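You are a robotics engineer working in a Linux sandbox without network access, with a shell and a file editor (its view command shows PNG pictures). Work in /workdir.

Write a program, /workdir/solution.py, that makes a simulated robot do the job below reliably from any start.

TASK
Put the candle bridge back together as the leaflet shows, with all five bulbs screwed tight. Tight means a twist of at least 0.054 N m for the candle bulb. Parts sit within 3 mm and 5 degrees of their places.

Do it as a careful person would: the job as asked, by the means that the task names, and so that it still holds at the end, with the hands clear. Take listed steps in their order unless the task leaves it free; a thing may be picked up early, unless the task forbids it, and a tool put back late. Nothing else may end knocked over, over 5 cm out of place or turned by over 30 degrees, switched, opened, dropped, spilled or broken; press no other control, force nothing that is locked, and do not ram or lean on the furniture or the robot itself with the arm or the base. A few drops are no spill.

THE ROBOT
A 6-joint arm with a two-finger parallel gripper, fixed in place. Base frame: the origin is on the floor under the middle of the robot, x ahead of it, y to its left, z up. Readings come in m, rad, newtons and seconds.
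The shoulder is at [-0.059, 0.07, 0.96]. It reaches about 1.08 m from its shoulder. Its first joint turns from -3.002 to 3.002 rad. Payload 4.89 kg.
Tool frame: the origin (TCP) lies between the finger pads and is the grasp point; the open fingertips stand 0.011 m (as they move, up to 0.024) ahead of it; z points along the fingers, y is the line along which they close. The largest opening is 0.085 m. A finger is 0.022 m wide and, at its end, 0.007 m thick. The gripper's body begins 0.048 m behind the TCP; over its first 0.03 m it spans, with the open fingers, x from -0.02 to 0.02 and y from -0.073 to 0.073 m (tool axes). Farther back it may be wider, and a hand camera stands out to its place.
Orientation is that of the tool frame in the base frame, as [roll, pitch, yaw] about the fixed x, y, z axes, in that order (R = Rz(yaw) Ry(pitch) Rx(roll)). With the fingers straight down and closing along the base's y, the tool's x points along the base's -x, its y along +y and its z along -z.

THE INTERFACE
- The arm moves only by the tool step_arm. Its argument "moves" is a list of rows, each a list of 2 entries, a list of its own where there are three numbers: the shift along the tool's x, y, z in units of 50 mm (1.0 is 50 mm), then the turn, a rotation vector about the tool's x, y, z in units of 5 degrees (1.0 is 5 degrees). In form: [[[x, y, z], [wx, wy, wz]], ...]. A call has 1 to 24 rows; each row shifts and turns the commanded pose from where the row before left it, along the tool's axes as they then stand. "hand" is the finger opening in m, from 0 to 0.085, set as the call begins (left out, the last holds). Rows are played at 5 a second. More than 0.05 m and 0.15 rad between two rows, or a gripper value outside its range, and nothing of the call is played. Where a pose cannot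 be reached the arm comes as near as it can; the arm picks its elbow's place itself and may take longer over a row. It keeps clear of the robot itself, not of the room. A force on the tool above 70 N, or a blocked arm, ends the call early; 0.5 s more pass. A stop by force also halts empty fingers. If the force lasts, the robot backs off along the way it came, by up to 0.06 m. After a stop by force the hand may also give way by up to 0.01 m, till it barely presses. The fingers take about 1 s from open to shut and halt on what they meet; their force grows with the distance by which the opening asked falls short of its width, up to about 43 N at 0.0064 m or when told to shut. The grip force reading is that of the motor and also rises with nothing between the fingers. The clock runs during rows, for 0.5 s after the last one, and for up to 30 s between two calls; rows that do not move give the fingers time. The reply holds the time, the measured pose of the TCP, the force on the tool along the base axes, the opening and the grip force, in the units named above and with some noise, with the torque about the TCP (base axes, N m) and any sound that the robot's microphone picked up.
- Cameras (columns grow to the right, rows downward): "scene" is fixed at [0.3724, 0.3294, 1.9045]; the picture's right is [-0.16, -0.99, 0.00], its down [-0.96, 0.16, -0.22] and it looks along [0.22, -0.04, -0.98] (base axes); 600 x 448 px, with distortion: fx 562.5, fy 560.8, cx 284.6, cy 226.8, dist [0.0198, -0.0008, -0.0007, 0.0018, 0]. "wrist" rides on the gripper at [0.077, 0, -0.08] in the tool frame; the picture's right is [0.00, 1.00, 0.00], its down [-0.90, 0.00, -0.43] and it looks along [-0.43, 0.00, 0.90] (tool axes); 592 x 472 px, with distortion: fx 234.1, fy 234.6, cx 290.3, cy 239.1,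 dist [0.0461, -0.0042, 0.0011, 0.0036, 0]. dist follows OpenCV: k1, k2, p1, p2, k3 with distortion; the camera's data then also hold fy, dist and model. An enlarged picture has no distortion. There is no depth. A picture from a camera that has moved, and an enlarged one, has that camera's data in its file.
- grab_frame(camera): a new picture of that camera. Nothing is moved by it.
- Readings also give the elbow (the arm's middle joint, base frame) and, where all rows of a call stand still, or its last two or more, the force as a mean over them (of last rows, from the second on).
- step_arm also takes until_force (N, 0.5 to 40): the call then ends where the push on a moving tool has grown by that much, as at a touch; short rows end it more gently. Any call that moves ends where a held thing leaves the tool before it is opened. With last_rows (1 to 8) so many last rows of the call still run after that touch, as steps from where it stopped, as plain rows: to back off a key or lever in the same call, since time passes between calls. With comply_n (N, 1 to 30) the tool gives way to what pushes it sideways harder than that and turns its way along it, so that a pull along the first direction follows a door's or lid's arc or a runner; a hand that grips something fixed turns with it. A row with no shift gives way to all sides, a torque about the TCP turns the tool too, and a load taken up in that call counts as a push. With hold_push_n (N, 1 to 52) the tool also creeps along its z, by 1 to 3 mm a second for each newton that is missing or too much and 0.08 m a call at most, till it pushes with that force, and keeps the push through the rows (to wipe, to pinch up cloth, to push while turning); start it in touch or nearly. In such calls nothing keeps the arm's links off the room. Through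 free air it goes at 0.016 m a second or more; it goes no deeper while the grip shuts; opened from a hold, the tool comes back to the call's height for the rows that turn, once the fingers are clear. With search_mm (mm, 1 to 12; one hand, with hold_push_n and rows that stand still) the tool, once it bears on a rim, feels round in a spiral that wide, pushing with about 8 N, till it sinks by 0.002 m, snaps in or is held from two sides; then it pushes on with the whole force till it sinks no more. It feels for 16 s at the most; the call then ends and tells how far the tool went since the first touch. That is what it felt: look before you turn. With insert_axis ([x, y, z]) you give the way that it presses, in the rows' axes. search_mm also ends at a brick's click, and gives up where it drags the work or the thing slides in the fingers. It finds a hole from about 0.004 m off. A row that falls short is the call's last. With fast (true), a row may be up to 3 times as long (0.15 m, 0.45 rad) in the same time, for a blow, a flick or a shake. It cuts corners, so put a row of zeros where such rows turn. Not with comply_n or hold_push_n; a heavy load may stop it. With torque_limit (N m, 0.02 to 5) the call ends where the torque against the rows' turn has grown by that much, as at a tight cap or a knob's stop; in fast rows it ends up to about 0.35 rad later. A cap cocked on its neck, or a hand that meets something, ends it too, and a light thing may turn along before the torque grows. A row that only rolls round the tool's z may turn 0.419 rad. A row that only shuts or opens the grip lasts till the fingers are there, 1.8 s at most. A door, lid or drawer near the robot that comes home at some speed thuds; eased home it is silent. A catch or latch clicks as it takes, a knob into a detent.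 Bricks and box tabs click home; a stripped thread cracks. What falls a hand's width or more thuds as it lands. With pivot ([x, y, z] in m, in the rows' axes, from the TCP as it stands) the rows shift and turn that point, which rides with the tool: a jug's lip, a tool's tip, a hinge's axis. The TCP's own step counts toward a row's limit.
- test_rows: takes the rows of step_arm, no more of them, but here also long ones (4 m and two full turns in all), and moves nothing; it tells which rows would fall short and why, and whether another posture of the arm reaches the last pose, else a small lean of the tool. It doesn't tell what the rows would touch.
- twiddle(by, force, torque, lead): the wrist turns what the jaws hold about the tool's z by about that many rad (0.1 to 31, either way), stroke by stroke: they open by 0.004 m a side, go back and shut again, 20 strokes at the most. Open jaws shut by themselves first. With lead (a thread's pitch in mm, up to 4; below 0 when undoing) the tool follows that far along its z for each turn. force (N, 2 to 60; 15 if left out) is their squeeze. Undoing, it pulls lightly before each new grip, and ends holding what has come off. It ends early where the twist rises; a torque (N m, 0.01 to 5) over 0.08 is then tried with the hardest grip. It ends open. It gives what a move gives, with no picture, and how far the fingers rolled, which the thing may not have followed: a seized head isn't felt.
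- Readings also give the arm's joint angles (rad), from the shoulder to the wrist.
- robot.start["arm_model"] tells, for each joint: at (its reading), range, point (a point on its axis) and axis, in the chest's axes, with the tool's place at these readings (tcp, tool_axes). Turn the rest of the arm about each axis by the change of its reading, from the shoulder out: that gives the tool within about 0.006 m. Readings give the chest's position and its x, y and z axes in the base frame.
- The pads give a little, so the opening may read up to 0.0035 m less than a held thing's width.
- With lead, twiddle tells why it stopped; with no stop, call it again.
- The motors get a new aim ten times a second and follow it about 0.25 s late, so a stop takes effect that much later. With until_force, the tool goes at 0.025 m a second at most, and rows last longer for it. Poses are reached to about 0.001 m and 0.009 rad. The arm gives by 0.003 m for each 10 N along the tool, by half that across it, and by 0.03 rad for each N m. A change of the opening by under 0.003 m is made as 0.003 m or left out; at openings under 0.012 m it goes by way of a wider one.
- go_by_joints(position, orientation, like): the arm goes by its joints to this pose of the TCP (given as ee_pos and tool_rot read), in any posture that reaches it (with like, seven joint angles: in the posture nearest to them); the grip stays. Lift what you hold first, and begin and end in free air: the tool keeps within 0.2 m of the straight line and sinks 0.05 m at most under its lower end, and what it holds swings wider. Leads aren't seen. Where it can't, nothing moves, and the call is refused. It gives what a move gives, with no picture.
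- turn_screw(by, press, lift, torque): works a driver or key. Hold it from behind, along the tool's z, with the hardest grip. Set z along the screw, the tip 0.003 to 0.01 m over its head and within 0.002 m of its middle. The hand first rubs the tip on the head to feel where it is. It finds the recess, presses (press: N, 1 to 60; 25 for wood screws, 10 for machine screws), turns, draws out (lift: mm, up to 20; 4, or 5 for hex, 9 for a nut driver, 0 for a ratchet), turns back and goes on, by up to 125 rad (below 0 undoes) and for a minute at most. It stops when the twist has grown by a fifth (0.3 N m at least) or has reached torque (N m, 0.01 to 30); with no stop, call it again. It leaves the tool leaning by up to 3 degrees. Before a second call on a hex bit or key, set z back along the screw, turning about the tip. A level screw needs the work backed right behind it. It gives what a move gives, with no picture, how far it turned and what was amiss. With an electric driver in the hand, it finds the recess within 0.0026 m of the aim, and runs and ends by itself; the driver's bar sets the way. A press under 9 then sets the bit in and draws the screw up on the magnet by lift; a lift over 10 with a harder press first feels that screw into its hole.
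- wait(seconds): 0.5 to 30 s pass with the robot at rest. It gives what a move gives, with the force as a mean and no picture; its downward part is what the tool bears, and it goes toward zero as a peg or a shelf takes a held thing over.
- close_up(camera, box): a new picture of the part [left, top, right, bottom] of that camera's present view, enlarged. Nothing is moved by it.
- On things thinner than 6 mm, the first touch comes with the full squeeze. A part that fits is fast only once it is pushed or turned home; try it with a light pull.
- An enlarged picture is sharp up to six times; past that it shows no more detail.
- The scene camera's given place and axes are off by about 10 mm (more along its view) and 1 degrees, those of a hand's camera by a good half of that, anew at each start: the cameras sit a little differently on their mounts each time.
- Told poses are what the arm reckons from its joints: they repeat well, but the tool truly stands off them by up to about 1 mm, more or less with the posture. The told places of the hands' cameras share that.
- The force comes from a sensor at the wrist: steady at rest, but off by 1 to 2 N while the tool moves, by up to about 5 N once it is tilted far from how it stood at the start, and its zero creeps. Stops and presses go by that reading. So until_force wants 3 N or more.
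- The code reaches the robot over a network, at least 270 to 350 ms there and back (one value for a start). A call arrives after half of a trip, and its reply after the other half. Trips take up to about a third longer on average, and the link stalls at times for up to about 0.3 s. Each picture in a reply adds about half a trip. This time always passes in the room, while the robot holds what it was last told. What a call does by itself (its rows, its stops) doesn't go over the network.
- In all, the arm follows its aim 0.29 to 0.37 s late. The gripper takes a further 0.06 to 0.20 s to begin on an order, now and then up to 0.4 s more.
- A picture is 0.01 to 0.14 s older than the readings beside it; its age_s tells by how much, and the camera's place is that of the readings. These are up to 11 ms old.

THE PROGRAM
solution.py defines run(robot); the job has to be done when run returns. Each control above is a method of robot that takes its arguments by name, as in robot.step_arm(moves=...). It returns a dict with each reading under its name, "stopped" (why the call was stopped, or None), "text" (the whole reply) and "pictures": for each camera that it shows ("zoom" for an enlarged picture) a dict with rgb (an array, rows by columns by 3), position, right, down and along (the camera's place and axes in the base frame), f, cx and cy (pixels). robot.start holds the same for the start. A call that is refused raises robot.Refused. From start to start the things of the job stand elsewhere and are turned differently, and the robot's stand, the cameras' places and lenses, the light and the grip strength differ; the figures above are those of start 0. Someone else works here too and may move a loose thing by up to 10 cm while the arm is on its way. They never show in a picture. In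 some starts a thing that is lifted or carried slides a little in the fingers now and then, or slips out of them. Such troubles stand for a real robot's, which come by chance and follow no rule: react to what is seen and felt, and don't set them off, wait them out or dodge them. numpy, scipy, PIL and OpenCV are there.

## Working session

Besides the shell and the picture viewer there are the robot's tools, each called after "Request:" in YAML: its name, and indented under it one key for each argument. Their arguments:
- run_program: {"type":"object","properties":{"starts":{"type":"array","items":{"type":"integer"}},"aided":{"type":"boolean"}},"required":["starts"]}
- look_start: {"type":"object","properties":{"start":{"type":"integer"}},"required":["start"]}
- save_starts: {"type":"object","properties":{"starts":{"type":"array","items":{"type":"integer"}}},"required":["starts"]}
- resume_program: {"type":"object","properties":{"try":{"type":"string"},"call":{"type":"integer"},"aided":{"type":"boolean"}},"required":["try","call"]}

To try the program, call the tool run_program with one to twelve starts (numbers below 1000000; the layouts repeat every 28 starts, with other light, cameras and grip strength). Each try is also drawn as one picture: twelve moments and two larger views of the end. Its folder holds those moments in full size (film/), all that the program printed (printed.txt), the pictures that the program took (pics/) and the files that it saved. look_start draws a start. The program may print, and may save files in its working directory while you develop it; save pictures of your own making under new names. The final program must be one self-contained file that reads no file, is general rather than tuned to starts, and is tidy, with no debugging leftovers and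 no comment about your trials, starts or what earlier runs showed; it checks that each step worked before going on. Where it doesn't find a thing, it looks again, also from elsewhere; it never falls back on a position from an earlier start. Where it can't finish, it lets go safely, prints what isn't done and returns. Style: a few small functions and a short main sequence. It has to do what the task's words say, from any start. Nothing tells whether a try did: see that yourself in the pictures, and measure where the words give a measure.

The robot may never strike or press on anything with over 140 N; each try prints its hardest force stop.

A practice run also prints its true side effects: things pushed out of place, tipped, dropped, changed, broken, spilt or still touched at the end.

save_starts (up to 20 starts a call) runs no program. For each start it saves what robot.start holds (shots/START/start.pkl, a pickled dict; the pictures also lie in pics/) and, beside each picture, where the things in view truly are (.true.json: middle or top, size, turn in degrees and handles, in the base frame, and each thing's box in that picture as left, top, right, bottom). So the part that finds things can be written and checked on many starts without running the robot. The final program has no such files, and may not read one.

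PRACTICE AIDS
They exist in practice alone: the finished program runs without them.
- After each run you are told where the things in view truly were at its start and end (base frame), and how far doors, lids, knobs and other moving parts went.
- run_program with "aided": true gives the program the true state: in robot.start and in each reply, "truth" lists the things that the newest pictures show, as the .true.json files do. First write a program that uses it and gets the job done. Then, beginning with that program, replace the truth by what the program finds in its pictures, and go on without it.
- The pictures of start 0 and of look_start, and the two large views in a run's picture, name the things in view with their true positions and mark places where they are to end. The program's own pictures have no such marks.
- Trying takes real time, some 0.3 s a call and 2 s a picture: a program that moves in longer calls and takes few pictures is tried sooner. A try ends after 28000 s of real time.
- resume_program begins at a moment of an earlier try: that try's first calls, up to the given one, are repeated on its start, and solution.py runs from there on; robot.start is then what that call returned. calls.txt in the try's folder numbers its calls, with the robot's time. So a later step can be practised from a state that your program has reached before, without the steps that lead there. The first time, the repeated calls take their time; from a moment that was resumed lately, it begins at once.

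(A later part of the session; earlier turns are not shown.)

View /workdir/runs/004_start0/film.png

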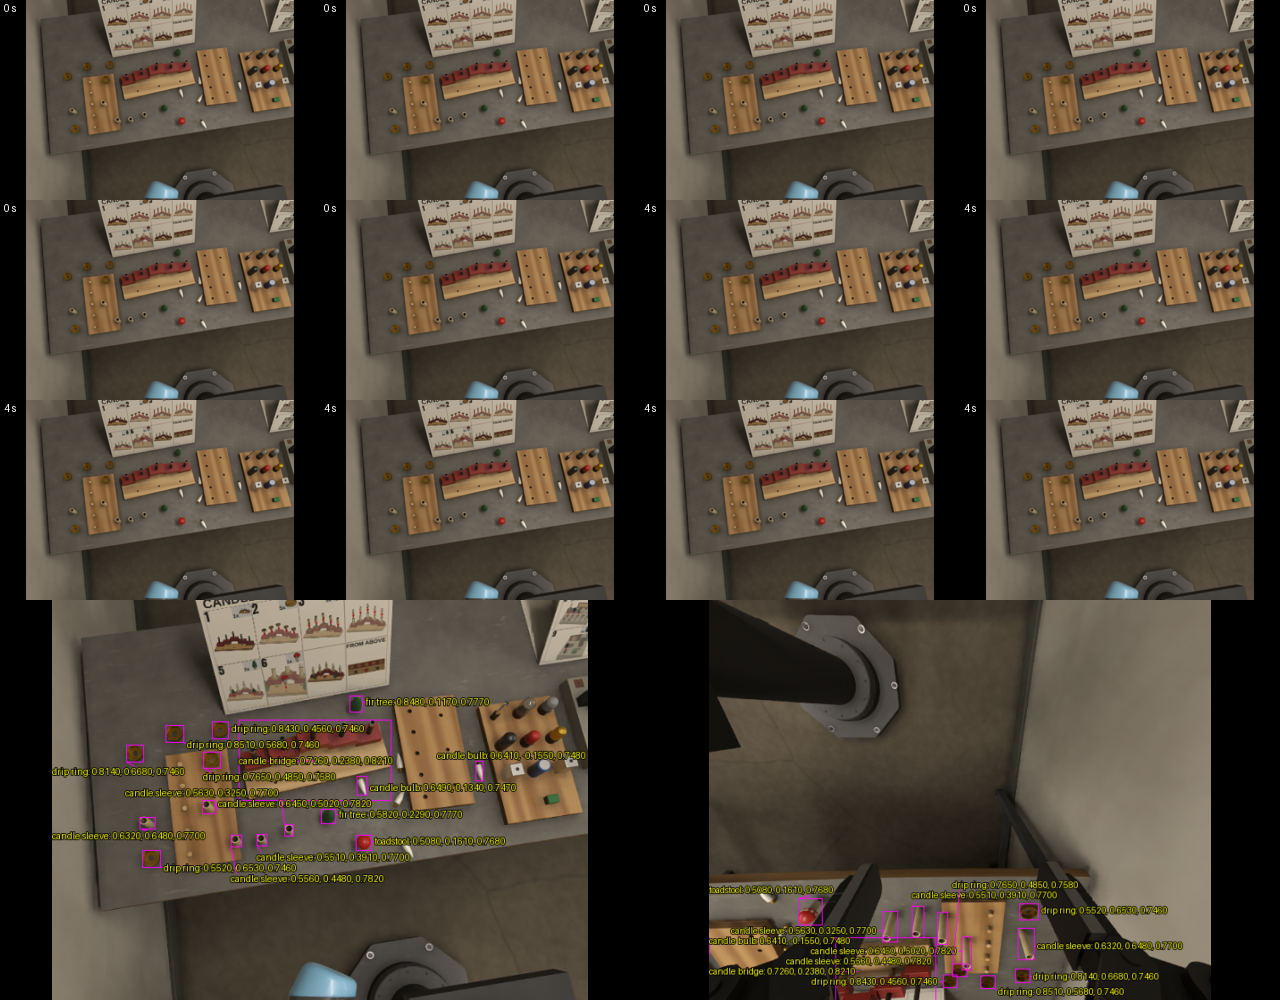

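```bash
cd /workdir; cat > tools/mont.py <<'E'
import sys
from PIL import Image, ImageDraw
def mont(files,out,cols=2,scale=1.0,label=True):
    ims=[Image.open(f).convert('RGB') for f in files]
    ims=[i.resize((int(i.width*scale),int(i.height*scale)),Image.LANCZOS) for i in ims]
    w=max(i.width for i in ims);h=max(i.height for i in ims)
    rows=(len(ims)+cols-1)//cols
    M=Image.new('RGB',(w*cols,h*rows))
    for k,i in enumerate(ims):
        if label: ImageDraw.Draw(i).text((3,3),files[k][-32:],fill=(0,255,255))
        M.paste(i,((k%cols)*w,(k//cols)*h))
    M.save(out)
if __name__=='__main__':
    mont(sys.argv[4:],sys.argv[1],int(sys.argv[2]),float(sys.argv[3]))
E
python3 tools/mont.py /tmp/a.png 2 1.3 runs/004_start0/pics/00[2345]_zoom.png; python3 tools/mont.py /tmp/b.png 2 1.3 runs/004_start0/pics/00[1678]_zoom.png
```

```text
(no output)
```

View /tmp/a.png

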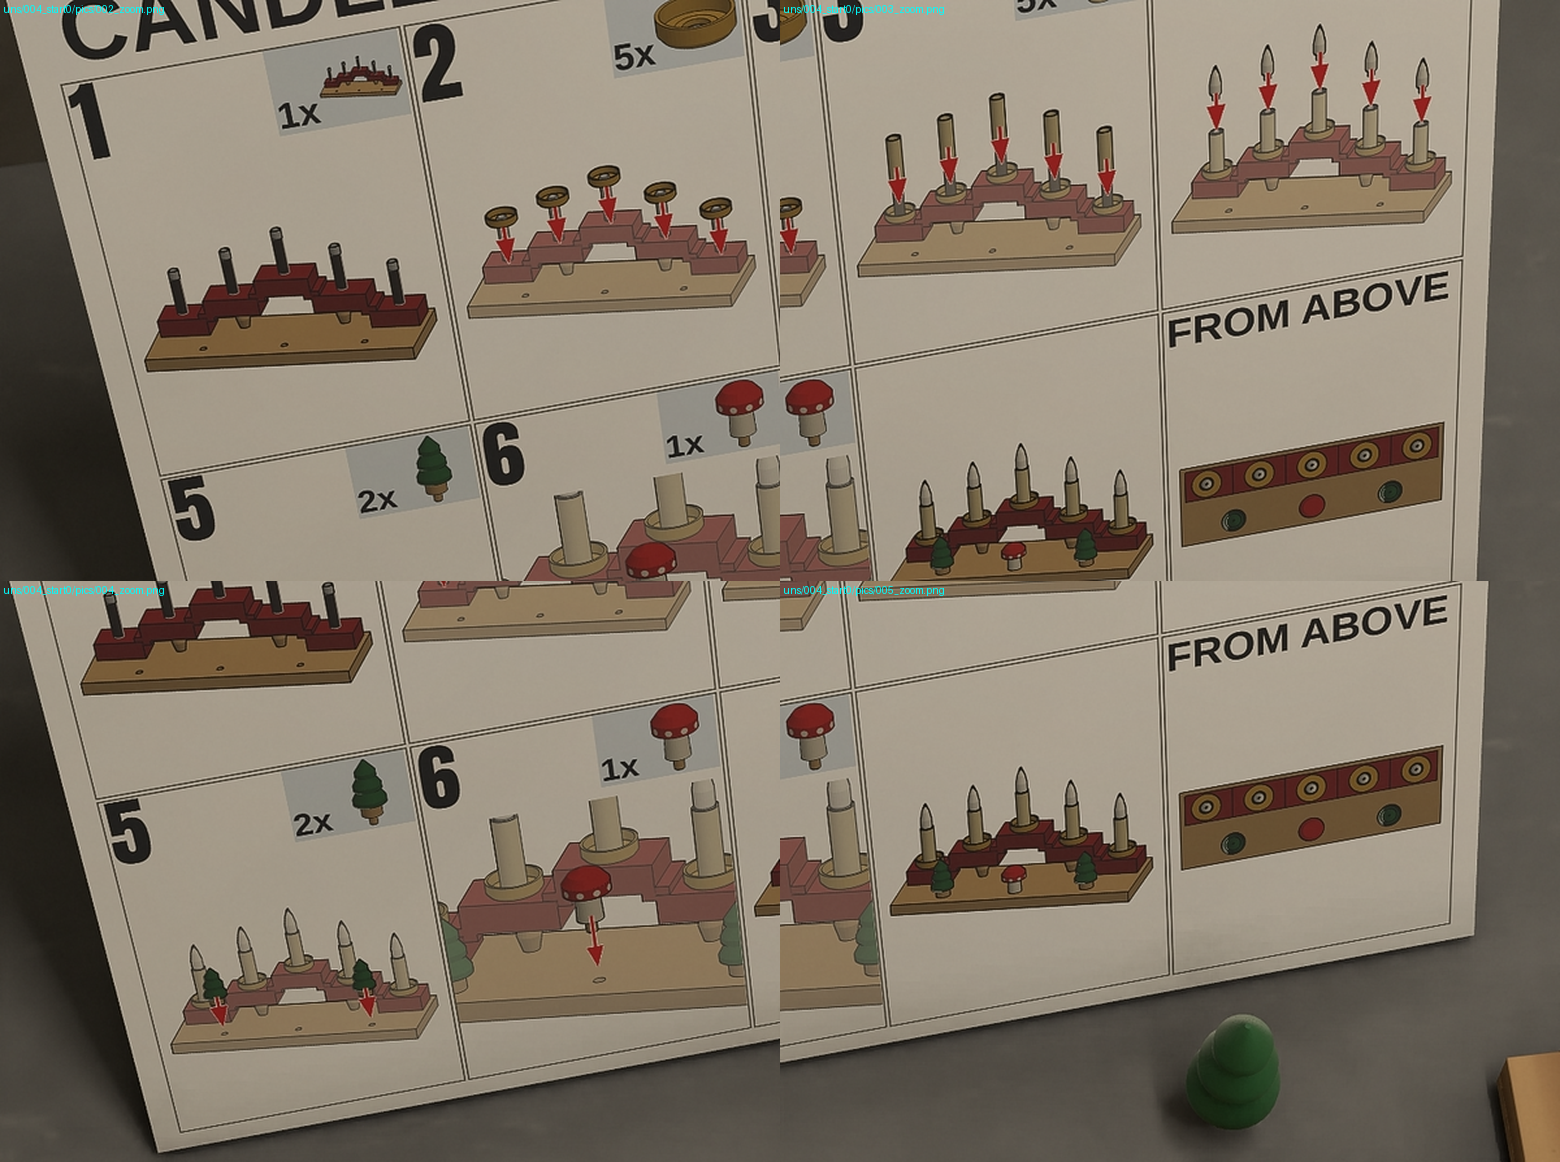

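View /tmp/b.png

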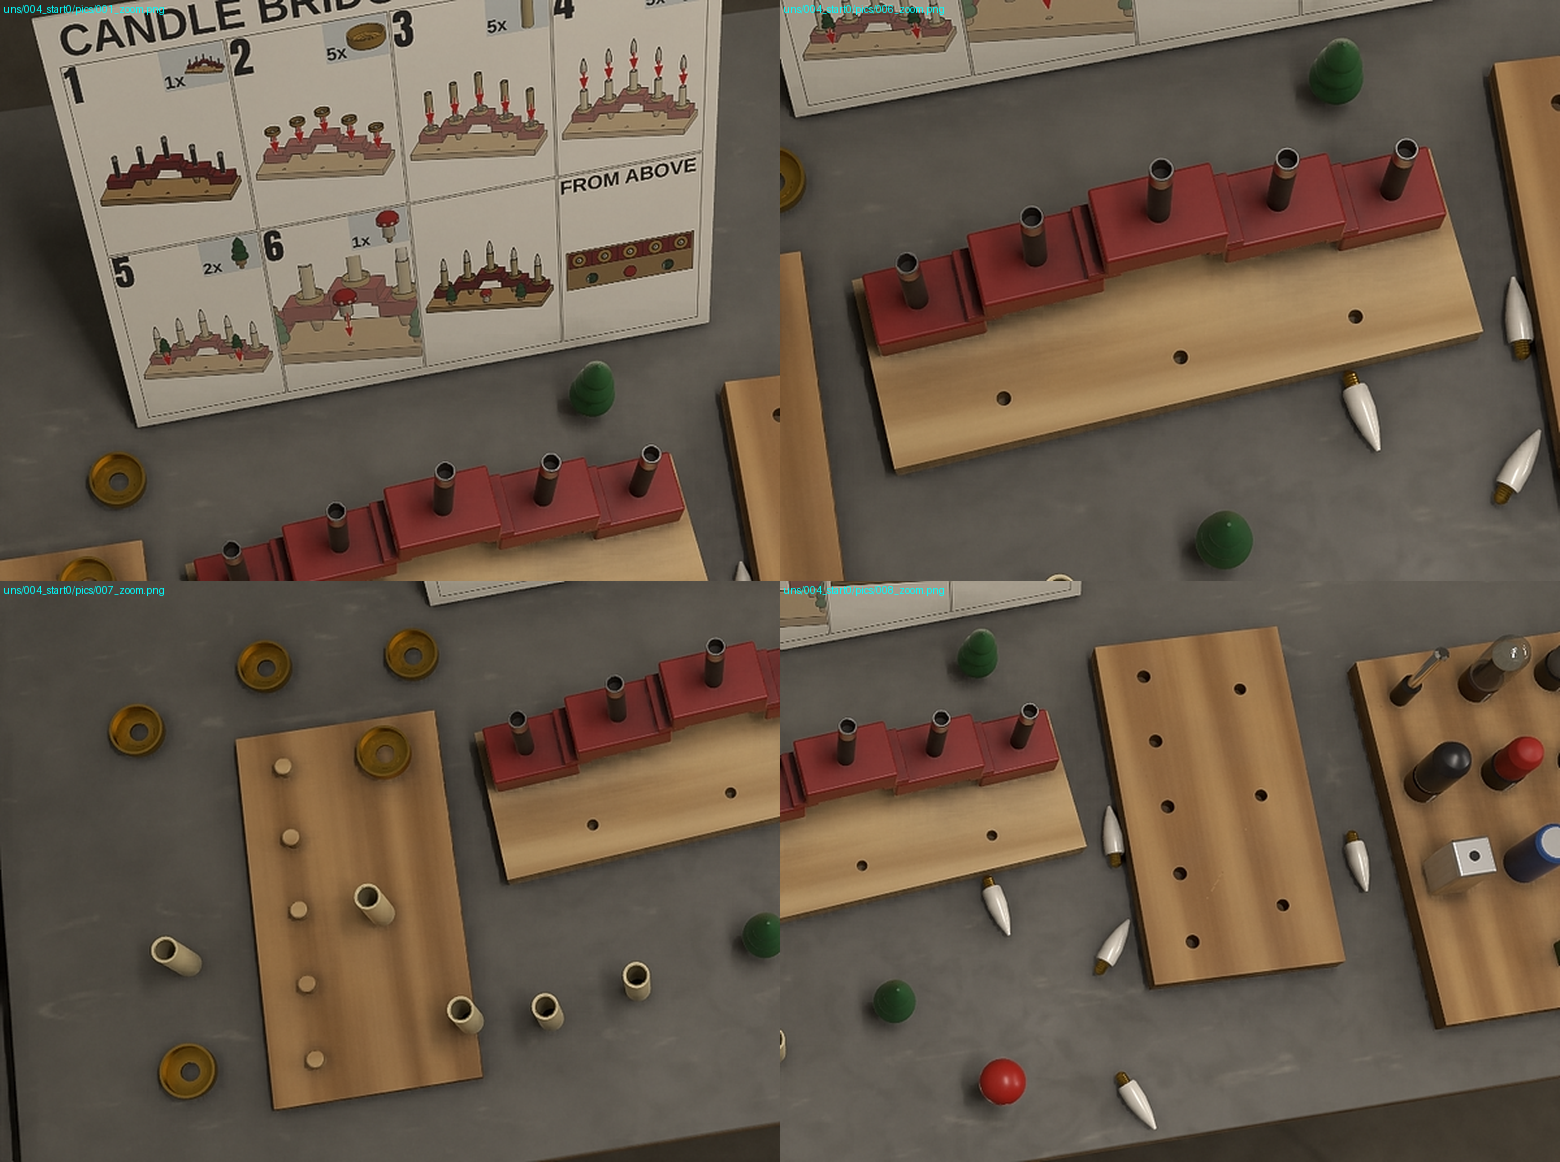

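```bash
cd /workdir; python3 - <<'E'
import pickle
from PIL import Image, ImageDraw
for g in range(3):
    M=Image.new('RGB',(1800,4*400))
    for k in range(12):
        s=g*12+k
        if s>=28: break
        d=pickle.load(open(f'shots/{s}/start.pkl','rb'))
        im=Image.fromarray(d['pictures']['scene']['rgb']).crop((0,0,600,400))
        ImageDraw.Draw(im).text((3,3),str(s),fill=(0,255,255),font_size=20)
        M.paste(im,((k%3)*600,(k//3)*400))
    M.save(f'/tmp/all{g}.png')
for s in range(28):
    d=pickle.load(open(f'shots/{s}/start.pkl','rb'))
    p=d['pictures']['scene'];w=d['pictures']['wrist']
    print(s,d['ee_pos'],d['tool_rot'],p['position'],p['along'],p['f'],p['rgb'].shape,w['f'],w['rgb'].shape,d['chest position'],d['arm_model']['point'][1])
E
```

```text
0 [0.1896, 0.4817, 1.0108] [-3.141, 0.002, -3.14] [0.3724 0.3294 1.9045] [ 0.2176 -0.0359 -0.9754] 562.5 (448, 600, 3) 234.1 (472, 592, 3) [-0.0, 0.0, 0.9598] [-0.0588, 0.0702, 0.0]
1 [0.5603, 0.0098, 1.1051] [-3.141, 0.002, -3.141] [0.1621 0.2821 1.8212] [ 0.2842 -0.0706 -0.9561] 503.2 (448, 600, 3) 234.1 (472, 592, 3) [0.0, -0.0001, 0.96] [0.0943, 0.1337, 0.0]
2 [0.641, 0.0529, 1.0572] [-3.141, 0.0, 3.141] [0.4328 0.4897 1.816 ] [ 0.2384 -0.2602 -0.9356] 531.8 (448, 600, 3) 234.1 (472, 592, 3) [0.0, 0.0003, 0.96] [0.0794, 0.1366, 0.0]
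3 [0.5453, 0.1298, 1.0058] [3.142, 0.0, -3.141] [0.2377 0.4361 2.1377] [ 0.2859 -0.1139 -0.9515] 621.2 (448, 600, 3) 234.1 (472, 592, 3) [-0.0, -0.0001, 0.96] [0.0612, 0.138, 0.0]
4 [0.6232, 0.1505, 1.0029] [-3.141, 0.0, 3.135] [ 0.3696 -0.5213  1.4226] [ 0.1751  0.7275 -0.6634] 534.2 (448, 600, 3) 234.1 (472, 592, 3) [0.0, 0.0002, 0.9599] [0.056, 0.1379, 0.0]
5 [0.5259, 0.2443, 1.0585] [3.142, 0.002, 3.142] [0.1836 0.5651 2.1439] [ 0.3063 -0.1681 -0.937 ] 621.2 (448, 600, 3) 234.1 (472, 592, 3) [0.0001, 0.0, 0.9601] [0.0291, 0.1345, 0.0]
6 [0.4205, -0.2502, 1.109] [3.14, -0.002, 3.14] [0.4441 0.0384 1.8677] [ 0.2265  0.1004 -0.9688] 529.4 (448, 600, 3) 234.1 (472, 592, 3) [0.0, 0.0001, 0.96] [0.1695, 0.084, 0.0]
7 [0.5031, 0.2936, 1.0088] [3.142, 0.0, -3.141] [0.4243 0.3278 1.8718] [ 0.1282  0.0042 -0.9917] 470.6 (448, 600, 3) 234.1 (472, 592, 3) [-0.0, 0.0, 0.9599] [0.0152, 0.1305, 0.0]
8 [0.5368, 0.1592, 1.0379] [3.138, -0.001, -3.14] [0.3732 0.4743 1.8233] [ 0.2307 -0.0851 -0.9693] 545.9 (448, 600, 3) 234.1 (472, 592, 3) [0.0001, -0.0001, 0.9599] [0.053, 0.1378, 0.0]
9 [0.3548, 0.5017, 1.0435] [3.14, 0.002, 3.141] [0.1391 0.1735 2.1738] [ 0.2619  0.0538 -0.9636] 621.2 (448, 600, 3) 234.1 (472, 592, 3) [-0.0002, 0.0001, 0.9599] [-0.0397, 0.0954, 0.0]
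10 [0.5663, 0.2094, 1.0507] [-3.141, 0.002, -3.141] [0.2785 0.3668 1.8958] [ 0.2349 -0.1246 -0.964 ] 491.9 (448, 600, 3) 234.1 (472, 592, 3) [-0.0001, -0.0, 0.9601] [0.0401, 0.1366, 0.0]
11 [0.6183, 0.0027, 1.0457] [-3.14, 0.002, -3.14] [0.1476 0.2233 1.8153] [ 0.3728  0.0737 -0.925 ] 514.1 (448, 600, 3) 234.1 (472, 592, 3) [-0.0001, 0.0002, 0.96] [0.0924, 0.1342, 0.0]
12 [0.542, -0.2483, 1.0847] [-3.14, 0.0, -3.141] [0.4354 0.2254 1.853 ] [ 0.0996 -0.0578 -0.9933] 430.3 (448, 600, 3) 234.1 (472, 592, 3) [-0.0001, 0.0001, 0.96] [0.1515, 0.1033, 0.0]
13 [0.6426, 0.0035, 1.0494] [-3.142, 0.0, 3.142] [0.3217 0.5021 1.8173] [ 0.3042 -0.2031 -0.9307] 376.7 (448, 600, 3) 234.1 (472, 592, 3) [0.0001, -0.0, 0.96] [0.091, 0.1345, 0.0]
14 [0.4032, 0.3555, 1.0837] [3.142, 0.0, 3.141] [0.4818 0.5813 1.7753] [ 0.2002 -0.2886 -0.9363] 422.4 (448, 600, 3) 234.1 (472, 592, 3) [-0.0, 0.0001, 0.9601] [-0.0096, 0.1192, 0.0]
15 [0.2286, 0.4935, 1.0557] [-3.14, 0.002, 3.142] [0.3746 0.2239 1.8849] [ 0.2243 -0.0515 -0.9732] 474.6 (448, 600, 3) 234.1 (472, 592, 3) [-0.0002, 0.0001, 0.9599] [-0.0548, 0.0766, 0.0]
16 [0.2557, 0.3587, 1.1] [3.142, 0.0, 3.141] [0.2896 0.1199 1.8527] [ 0.3267 -0.0093 -0.9451] 621.2 (448, 600, 3) 234.1 (472, 592, 3) [-0.0001, 0.0001, 0.96] [-0.0328, 0.1021, 0.0]
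17 [0.5661, 0.0984, 1.0263] [3.142, -0.002, 3.14] [0.5076 0.5589 1.8499] [ 0.0941 -0.3036 -0.9482] 445.6 (448, 600, 3) 234.1 (472, 592, 3) [0.0, -0.0001, 0.96] [0.0698, 0.1377, 0.0]
18 [0.5001, 0.3934, 1.0766] [-3.142, 0.0, 3.142] [ 0.3038 -0.5209  1.4033] [ 0.2668  0.7668 -0.5837] 482.6 (448, 600, 3) 234.1 (472, 592, 3) [0.0, -0.0, 0.96] [-0.0062, 0.1211, 0.0]
19 [0.1794, 0.419, 1.011] [3.142, 0.0, -3.14] [0.3615 0.1064 1.8779] [ 0.1672  0.1353 -0.9766] 542.8 (448, 600, 3) 234.1 (472, 592, 3) [0.0, -0.0001, 0.9601] [-0.0547, 0.0768, 0.0]
20 [0.1529, 0.4125, 1.1082] [3.141, 0.0, 3.141] [0.1904 1.0458 2.1575] [ 0.0663 -0.2482 -0.9664] 621.2 (448, 600, 3) 234.1 (472, 592, 3) [0.0001, -0.0001, 0.9601] [-0.0581, 0.0715, 0.0]
21 [0.6056, -0.0703, 1.0853] [3.142, 0.002, 3.142] [0.271  0.2486 1.9117] [ 0.2392 -0.0148 -0.9708] 621.2 (448, 600, 3) 234.1 (472, 592, 3) [-0.0001, -0.0002, 0.96] [0.1105, 0.1284, 0.0]
22 [0.4077, 0.3135, 1.086] [-3.141, 0.0, 3.142] [0.3984 0.4647 1.7985] [ 0.1863 -0.1363 -0.973 ] 434.5 (448, 600, 3) 234.1 (472, 592, 3) [-0.0001, 0.0, 0.9602] [0.0007, 0.1246, 0.0]
23 [0.5834, 0.1251, 1.0389] [3.141, -0.001, 3.141] [0.2616 0.5232 1.7825] [ 0.3313 -0.2032 -0.9214] 518.4 (448, 600, 3) 234.1 (472, 592, 3) [-0.0001, 0.0001, 0.96] [0.0623, 0.138, 0.0]
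24 [0.5346, -0.0977, 1.0371] [-3.141, 0.0, -3.142] [0.372  0.5984 1.8085] [ 0.2041 -0.2595 -0.9439] 533.9 (448, 600, 3) 234.1 (472, 592, 3) [0.0, -0.0002, 0.96] [0.1242, 0.1222, 0.0]
25 [0.5316, 0.1789, 1.0192] [3.141, 0.002, -3.141] [0.2566 0.6269 1.8006] [ 0.2288 -0.2678 -0.9359] 507.1 (448, 600, 3) 234.1 (472, 592, 3) [-0.0, -0.0001, 0.9599] [0.0471, 0.1374, 0.0]
26 [0.5286, 0.1855, 1.0449] [3.142, -0.002, -3.141] [0.1906 0.3212 2.1811] [ 0.1903 -0.1023 -0.9764] 552.9 (448, 600, 3) 234.1 (472, 592, 3) [0.0, 0.0, 0.96] [0.0452, 0.1372, 0.0]
27 [0.5588, -0.0421, 1.0626] [3.141, -0.002, -3.141] [0.2545 0.2764 1.821 ] [ 0.2717  0.0106 -0.9623] 530.9 (448, 600, 3) 234.1 (472, 592, 3) [0.0001, -0.0001, 0.96] [0.108, 0.1294, 0.0]
```

View /tmp/all0.png

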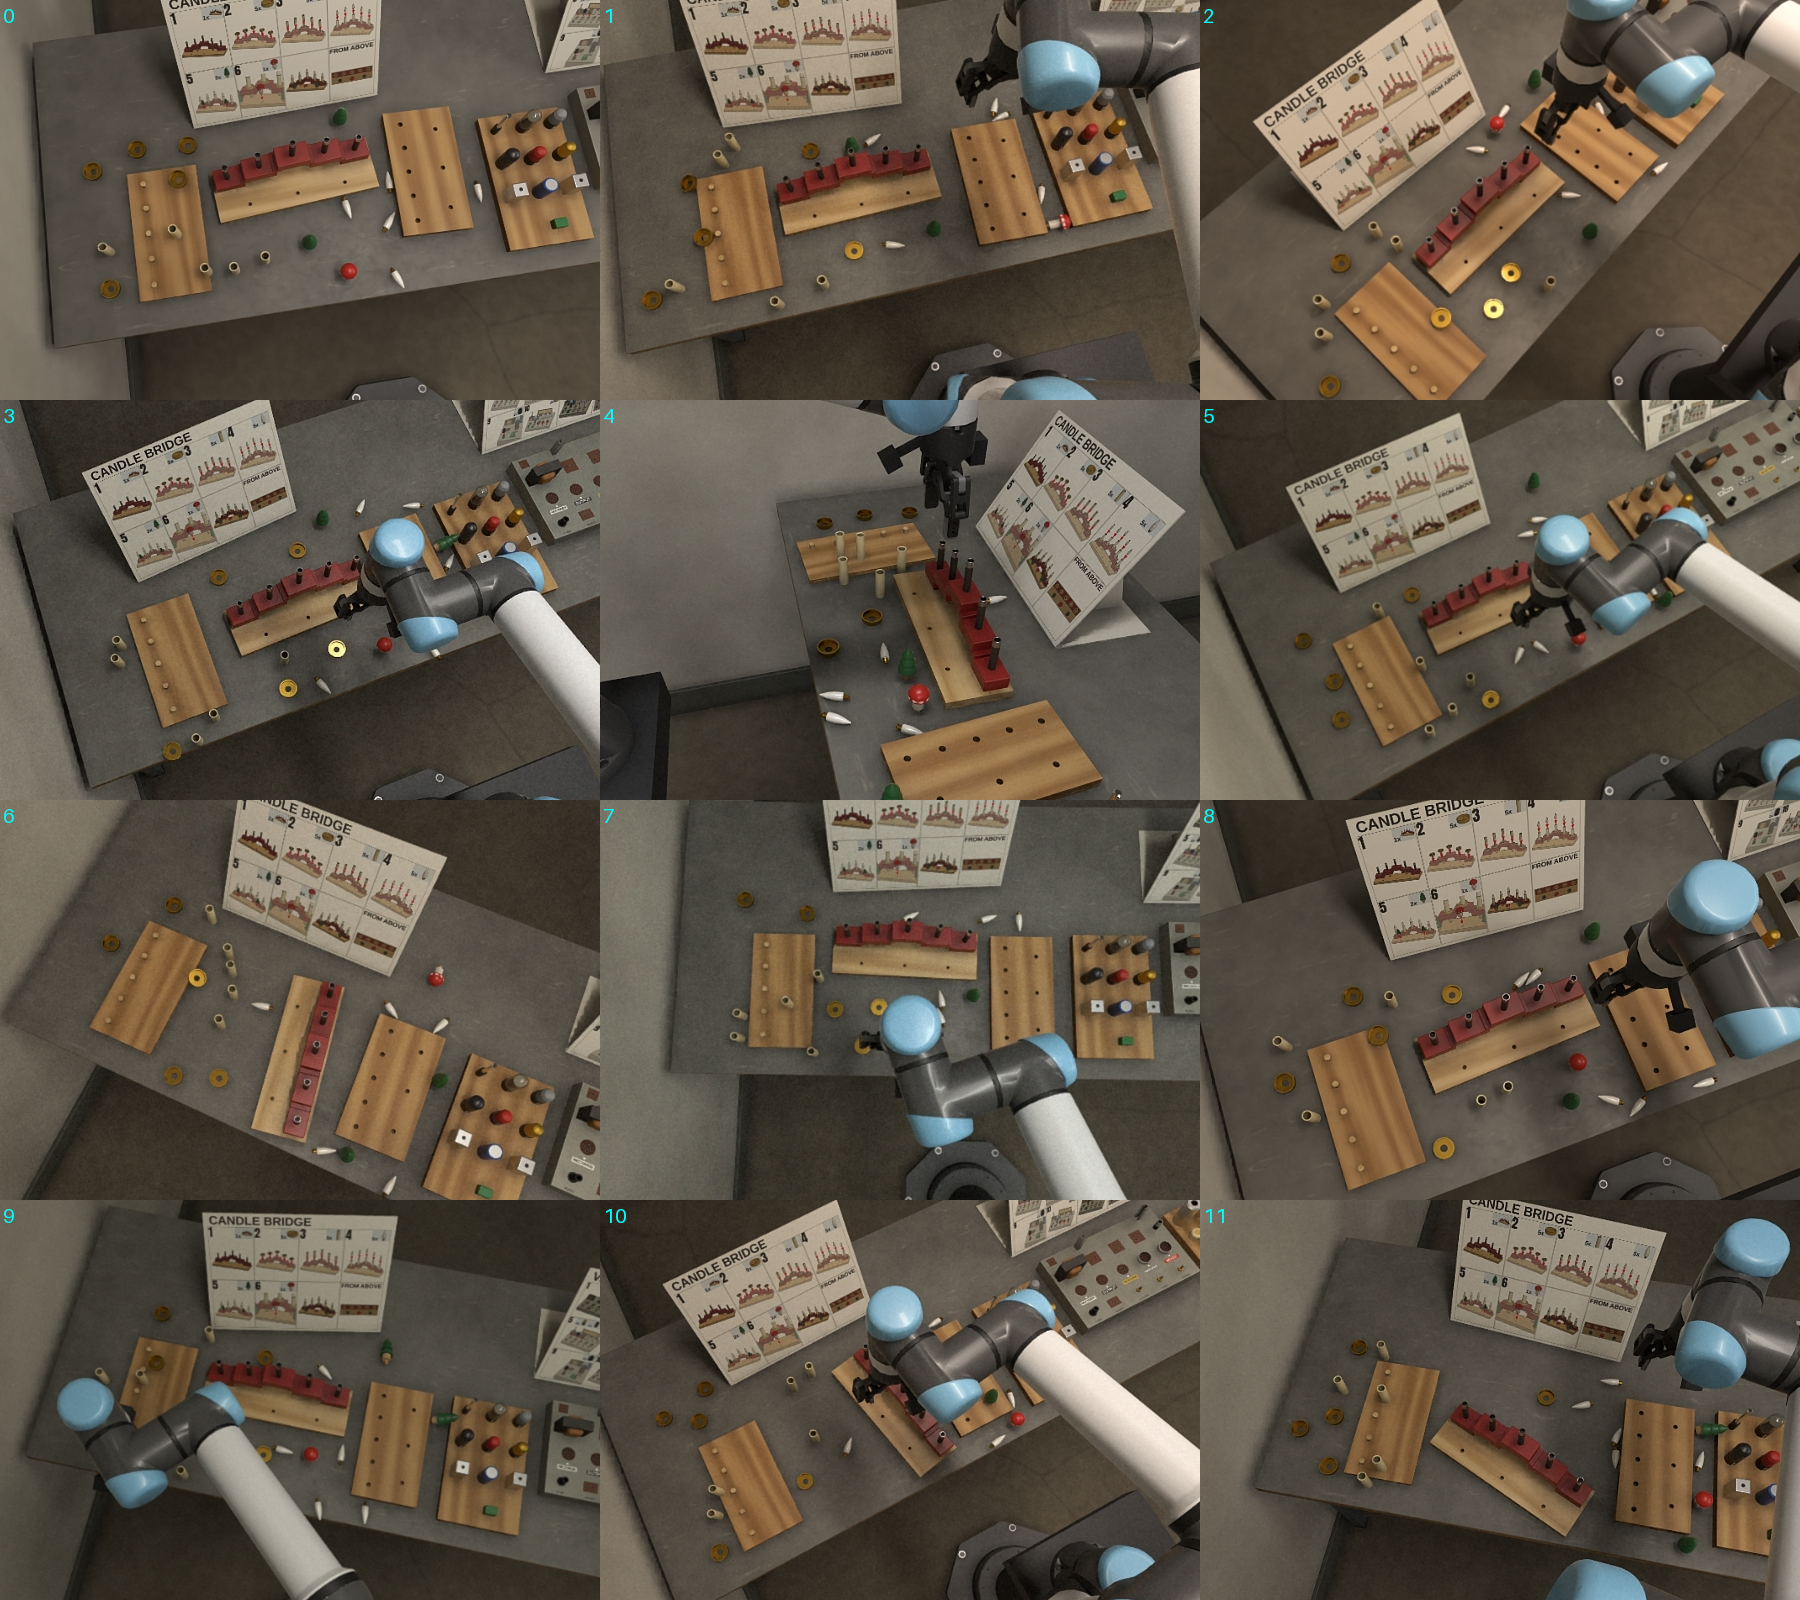

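View /tmp/all1.png

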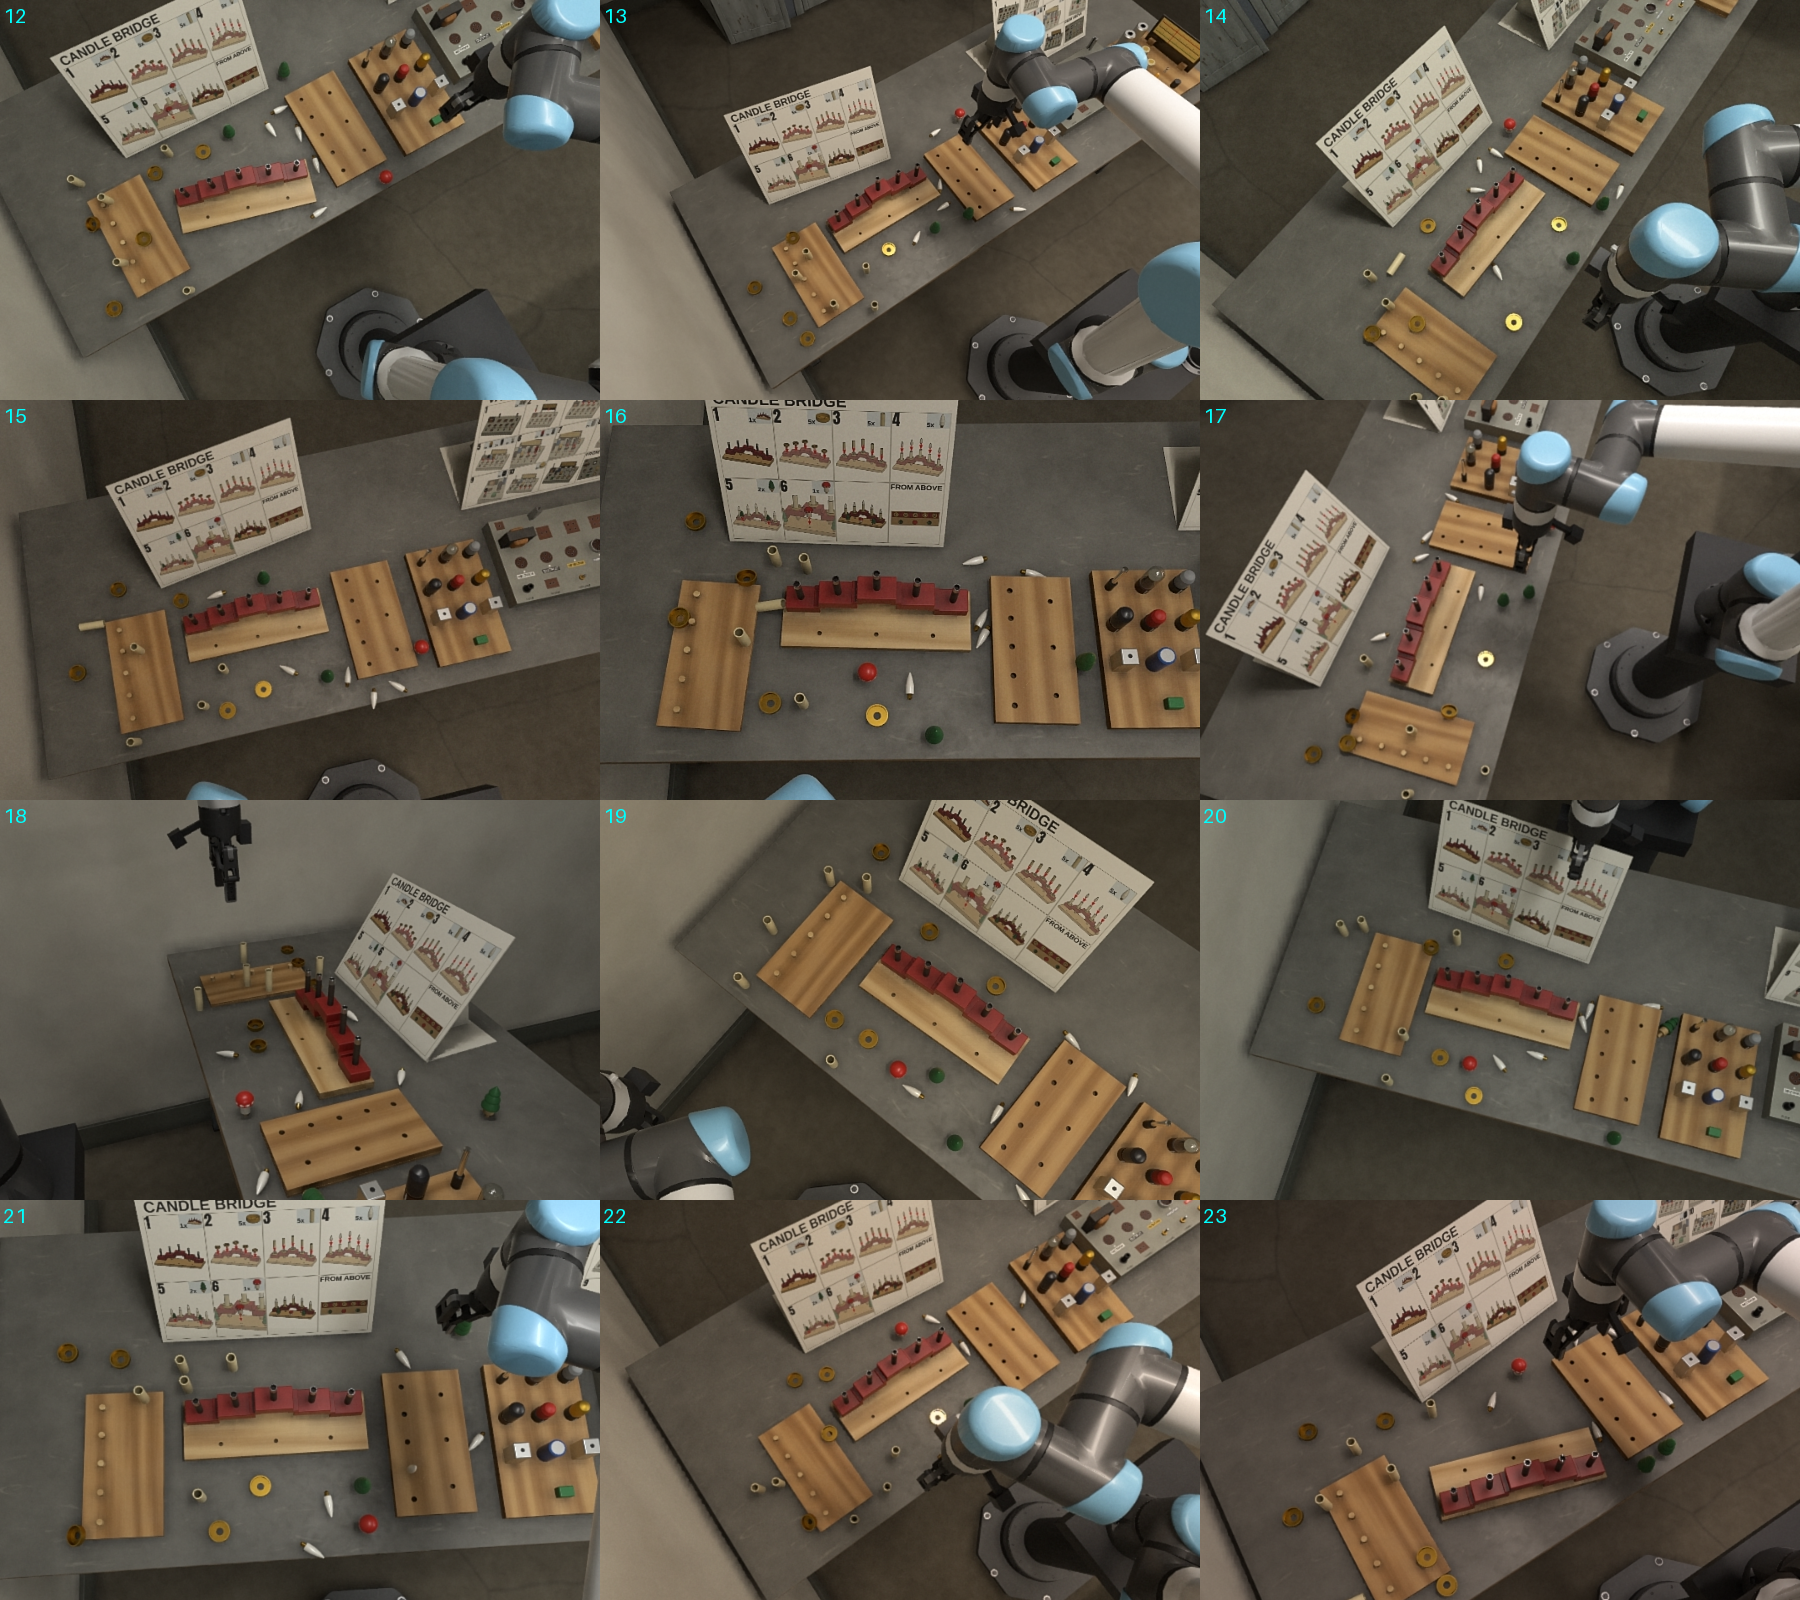

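```bash
cd /workdir; python3 - <<'E'
import pickle,json
from PIL import Image, ImageDraw
M=Image.new('RGB',(1200,896))
for k,s in enumerate(range(24,28)):
    d=pickle.load(open(f'shots/{s}/start.pkl','rb'))
    im=Image.fromarray(d['pictures']['scene']['rgb'])
    ImageDraw.Draw(im).text((3,3),str(s),fill=(0,255,255),font_size=20)
    M.paste(im,((k%2)*600,(k//2)*448))
M.save('/tmp/all2.png')
for s in range(28):
  seen={}
  for c in ['scene','wrist']:
    d=json.load(open(f'shots/{s}/pics/000_{c}.true.json'))
    for t in d['things']:
      seen[(t['name'],tuple(t['centre']))]=t
  b=[t for t in seen.values() if t['name']=='candle bridge'][0]
  odd=[(t['name'][-6:],t['centre'],t['tilt']) for t in seen.values() if (t['name']=='candle bulb' and t['tilt']!=90) or (t['name']!='candle bulb' and t['tilt']!=0) or (t['name'] in('fir tree','toadstool') and t['foot_top_z'][0]>.742)]
  import math
  far=max(math.hypot(*t['centre'][:2]) for t in seen.values())
  print(s,len(seen),b['centre'],b['yaw'],b['size'],round(far,2),odd)
E
```

```text
0 16 [0.726, 0.238, 0.821] -85.0 [0.35, 0.116, 0.163] 1.05 []
1 16 [0.584, 0.247, 0.821] -88.0 [0.35, 0.116, 0.163] 0.92 [('p ring', [0.688, 0.61, 0.752], 23), ('dstool', [0.416, -0.157, 0.754], 70)]
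2 16 [0.691, 0.179, 0.821] -91.0 [0.35, 0.116, 0.163] 0.98 []
3 16 [0.67, 0.206, 0.821] -88.0 [0.35, 0.116, 0.163] 0.96 [('r tree', [0.696, -0.169, 0.764], 54)]
4 16 [0.657, 0.16, 0.821] -91.0 [0.35, 0.116, 0.163] 0.92 []
5 16 [0.694, 0.259, 0.821] -93.0 [0.35, 0.116, 0.163] 1.09 []
6 16 [0.645, 0.099, 0.821] -171.0 [0.35, 0.116, 0.163] 1.0 [('p ring', [0.714, 0.381, 0.752], 24), ('dstool', [0.942, -0.107, 0.754], 73)]
7 16 [0.75, 0.273, 0.821] -92.0 [0.35, 0.116, 0.163] 1.11 []
8 16 [0.595, 0.315, 0.821] -87.0 [0.35, 0.116, 0.163] 1.02 []
9 16 [0.605, 0.28, 0.821] -90.0 [0.35, 0.116, 0.163] 0.98 [('sleeve', [0.504, 0.458, 0.749], 90), ('r tree', [0.783, 0.042, 0.755], 99), ('r tree', [0.637, -0.117, 0.764], 55)]
10 16 [0.608, 0.179, 0.821] -169.0 [0.35, 0.116, 0.163] 1.1 [('r tree', [0.515, -0.045, 0.787], 0)]
11 16 [0.491, 0.244, 0.821] -115.0 [0.35, 0.116, 0.163] 0.97 [('r tree', [0.651, -0.167, 0.764], 55)]
12 16 [0.661, 0.184, 0.821] -106.0 [0.35, 0.116, 0.163] 1.05 [('p ring', [0.785, 0.556, 0.753], 27)]
13 16 [0.714, 0.246, 0.821] -91.0 [0.35, 0.116, 0.163] 1.0 []
14 16 [0.698, 0.278, 0.821] -92.0 [0.35, 0.116, 0.163] 1.02 [('sleeve', [0.839, 0.486, 0.749], 90)]
15 16 [0.655, 0.23, 0.821] -90.0 [0.35, 0.116, 0.163] 0.99 [('sleeve', [0.745, 0.627, 0.749], 90)]
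16 16 [0.659, 0.125, 0.821] -92.0 [0.35, 0.116, 0.163] 0.99 [('sleeve', [0.684, 0.323, 0.763], 61), ('p ring', [0.744, 0.374, 0.753], 26)]
17 16 [0.755, 0.23, 0.821] -90.0 [0.35, 0.116, 0.163] 1.11 [('p ring', [0.645, 0.433, 0.755], 35), ('p ring', [0.866, 0.512, 0.754], 29)]
18 16 [0.658, 0.276, 0.821] -91.0 [0.35, 0.116, 0.163] 1.05 [('p ring', [0.742, 0.492, 0.755], 33), ('r tree', [0.498, -0.117, 0.764], 55)]
19 16 [0.649, 0.185, 0.821] -88.0 [0.35, 0.116, 0.163] 1.0 []
20 16 [0.23, 0.645, 0.821] 180.0 [0.35, 0.116, 0.163] 1.0 [('p ring', [0.435, 0.542, 0.758], 2), ('r tree', [-0.159, 0.59, 0.755], 99)]
21 16 [0.555, 0.23, 0.821] -90.0 [0.35, 0.116, 0.163] 0.97 [('p ring', [0.368, 0.607, 0.754], 30), ('e bulb', [0.451, -0.02, 0.777], 0)]
22 16 [0.655, 0.23, 0.821] -90.0 [0.35, 0.116, 0.163] 0.93 [('p ring', [0.5, 0.603, 0.754], 32)]
23 16 [0.512, 0.277, 0.821] 73.0 [0.35, 0.116, 0.163] 1.03 [('sleeve', [0.462, 0.69, 0.749], 90), ('p ring', [0.396, 0.516, 0.75], 15)]
24 16 [0.667, 0.341, 0.821] -90.0 [0.35, 0.116, 0.163] 1.04 []
25 16 [0.555, 0.28, 0.821] -90.0 [0.35, 0.116, 0.163] 0.92 []
26 16 [0.605, 0.13, 0.821] -90.0 [0.35, 0.116, 0.163] 0.91 [('p ring', [0.641, 0.34, 0.756], 40), ('sleeve', [0.436, 0.297, 0.749], 90)]
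27 16 [0.655, 0.28, 0.821] -90.0 [0.35, 0.116, 0.163] 0.99 [('r tree', [0.711, -0.101, 0.755], 99)]
```

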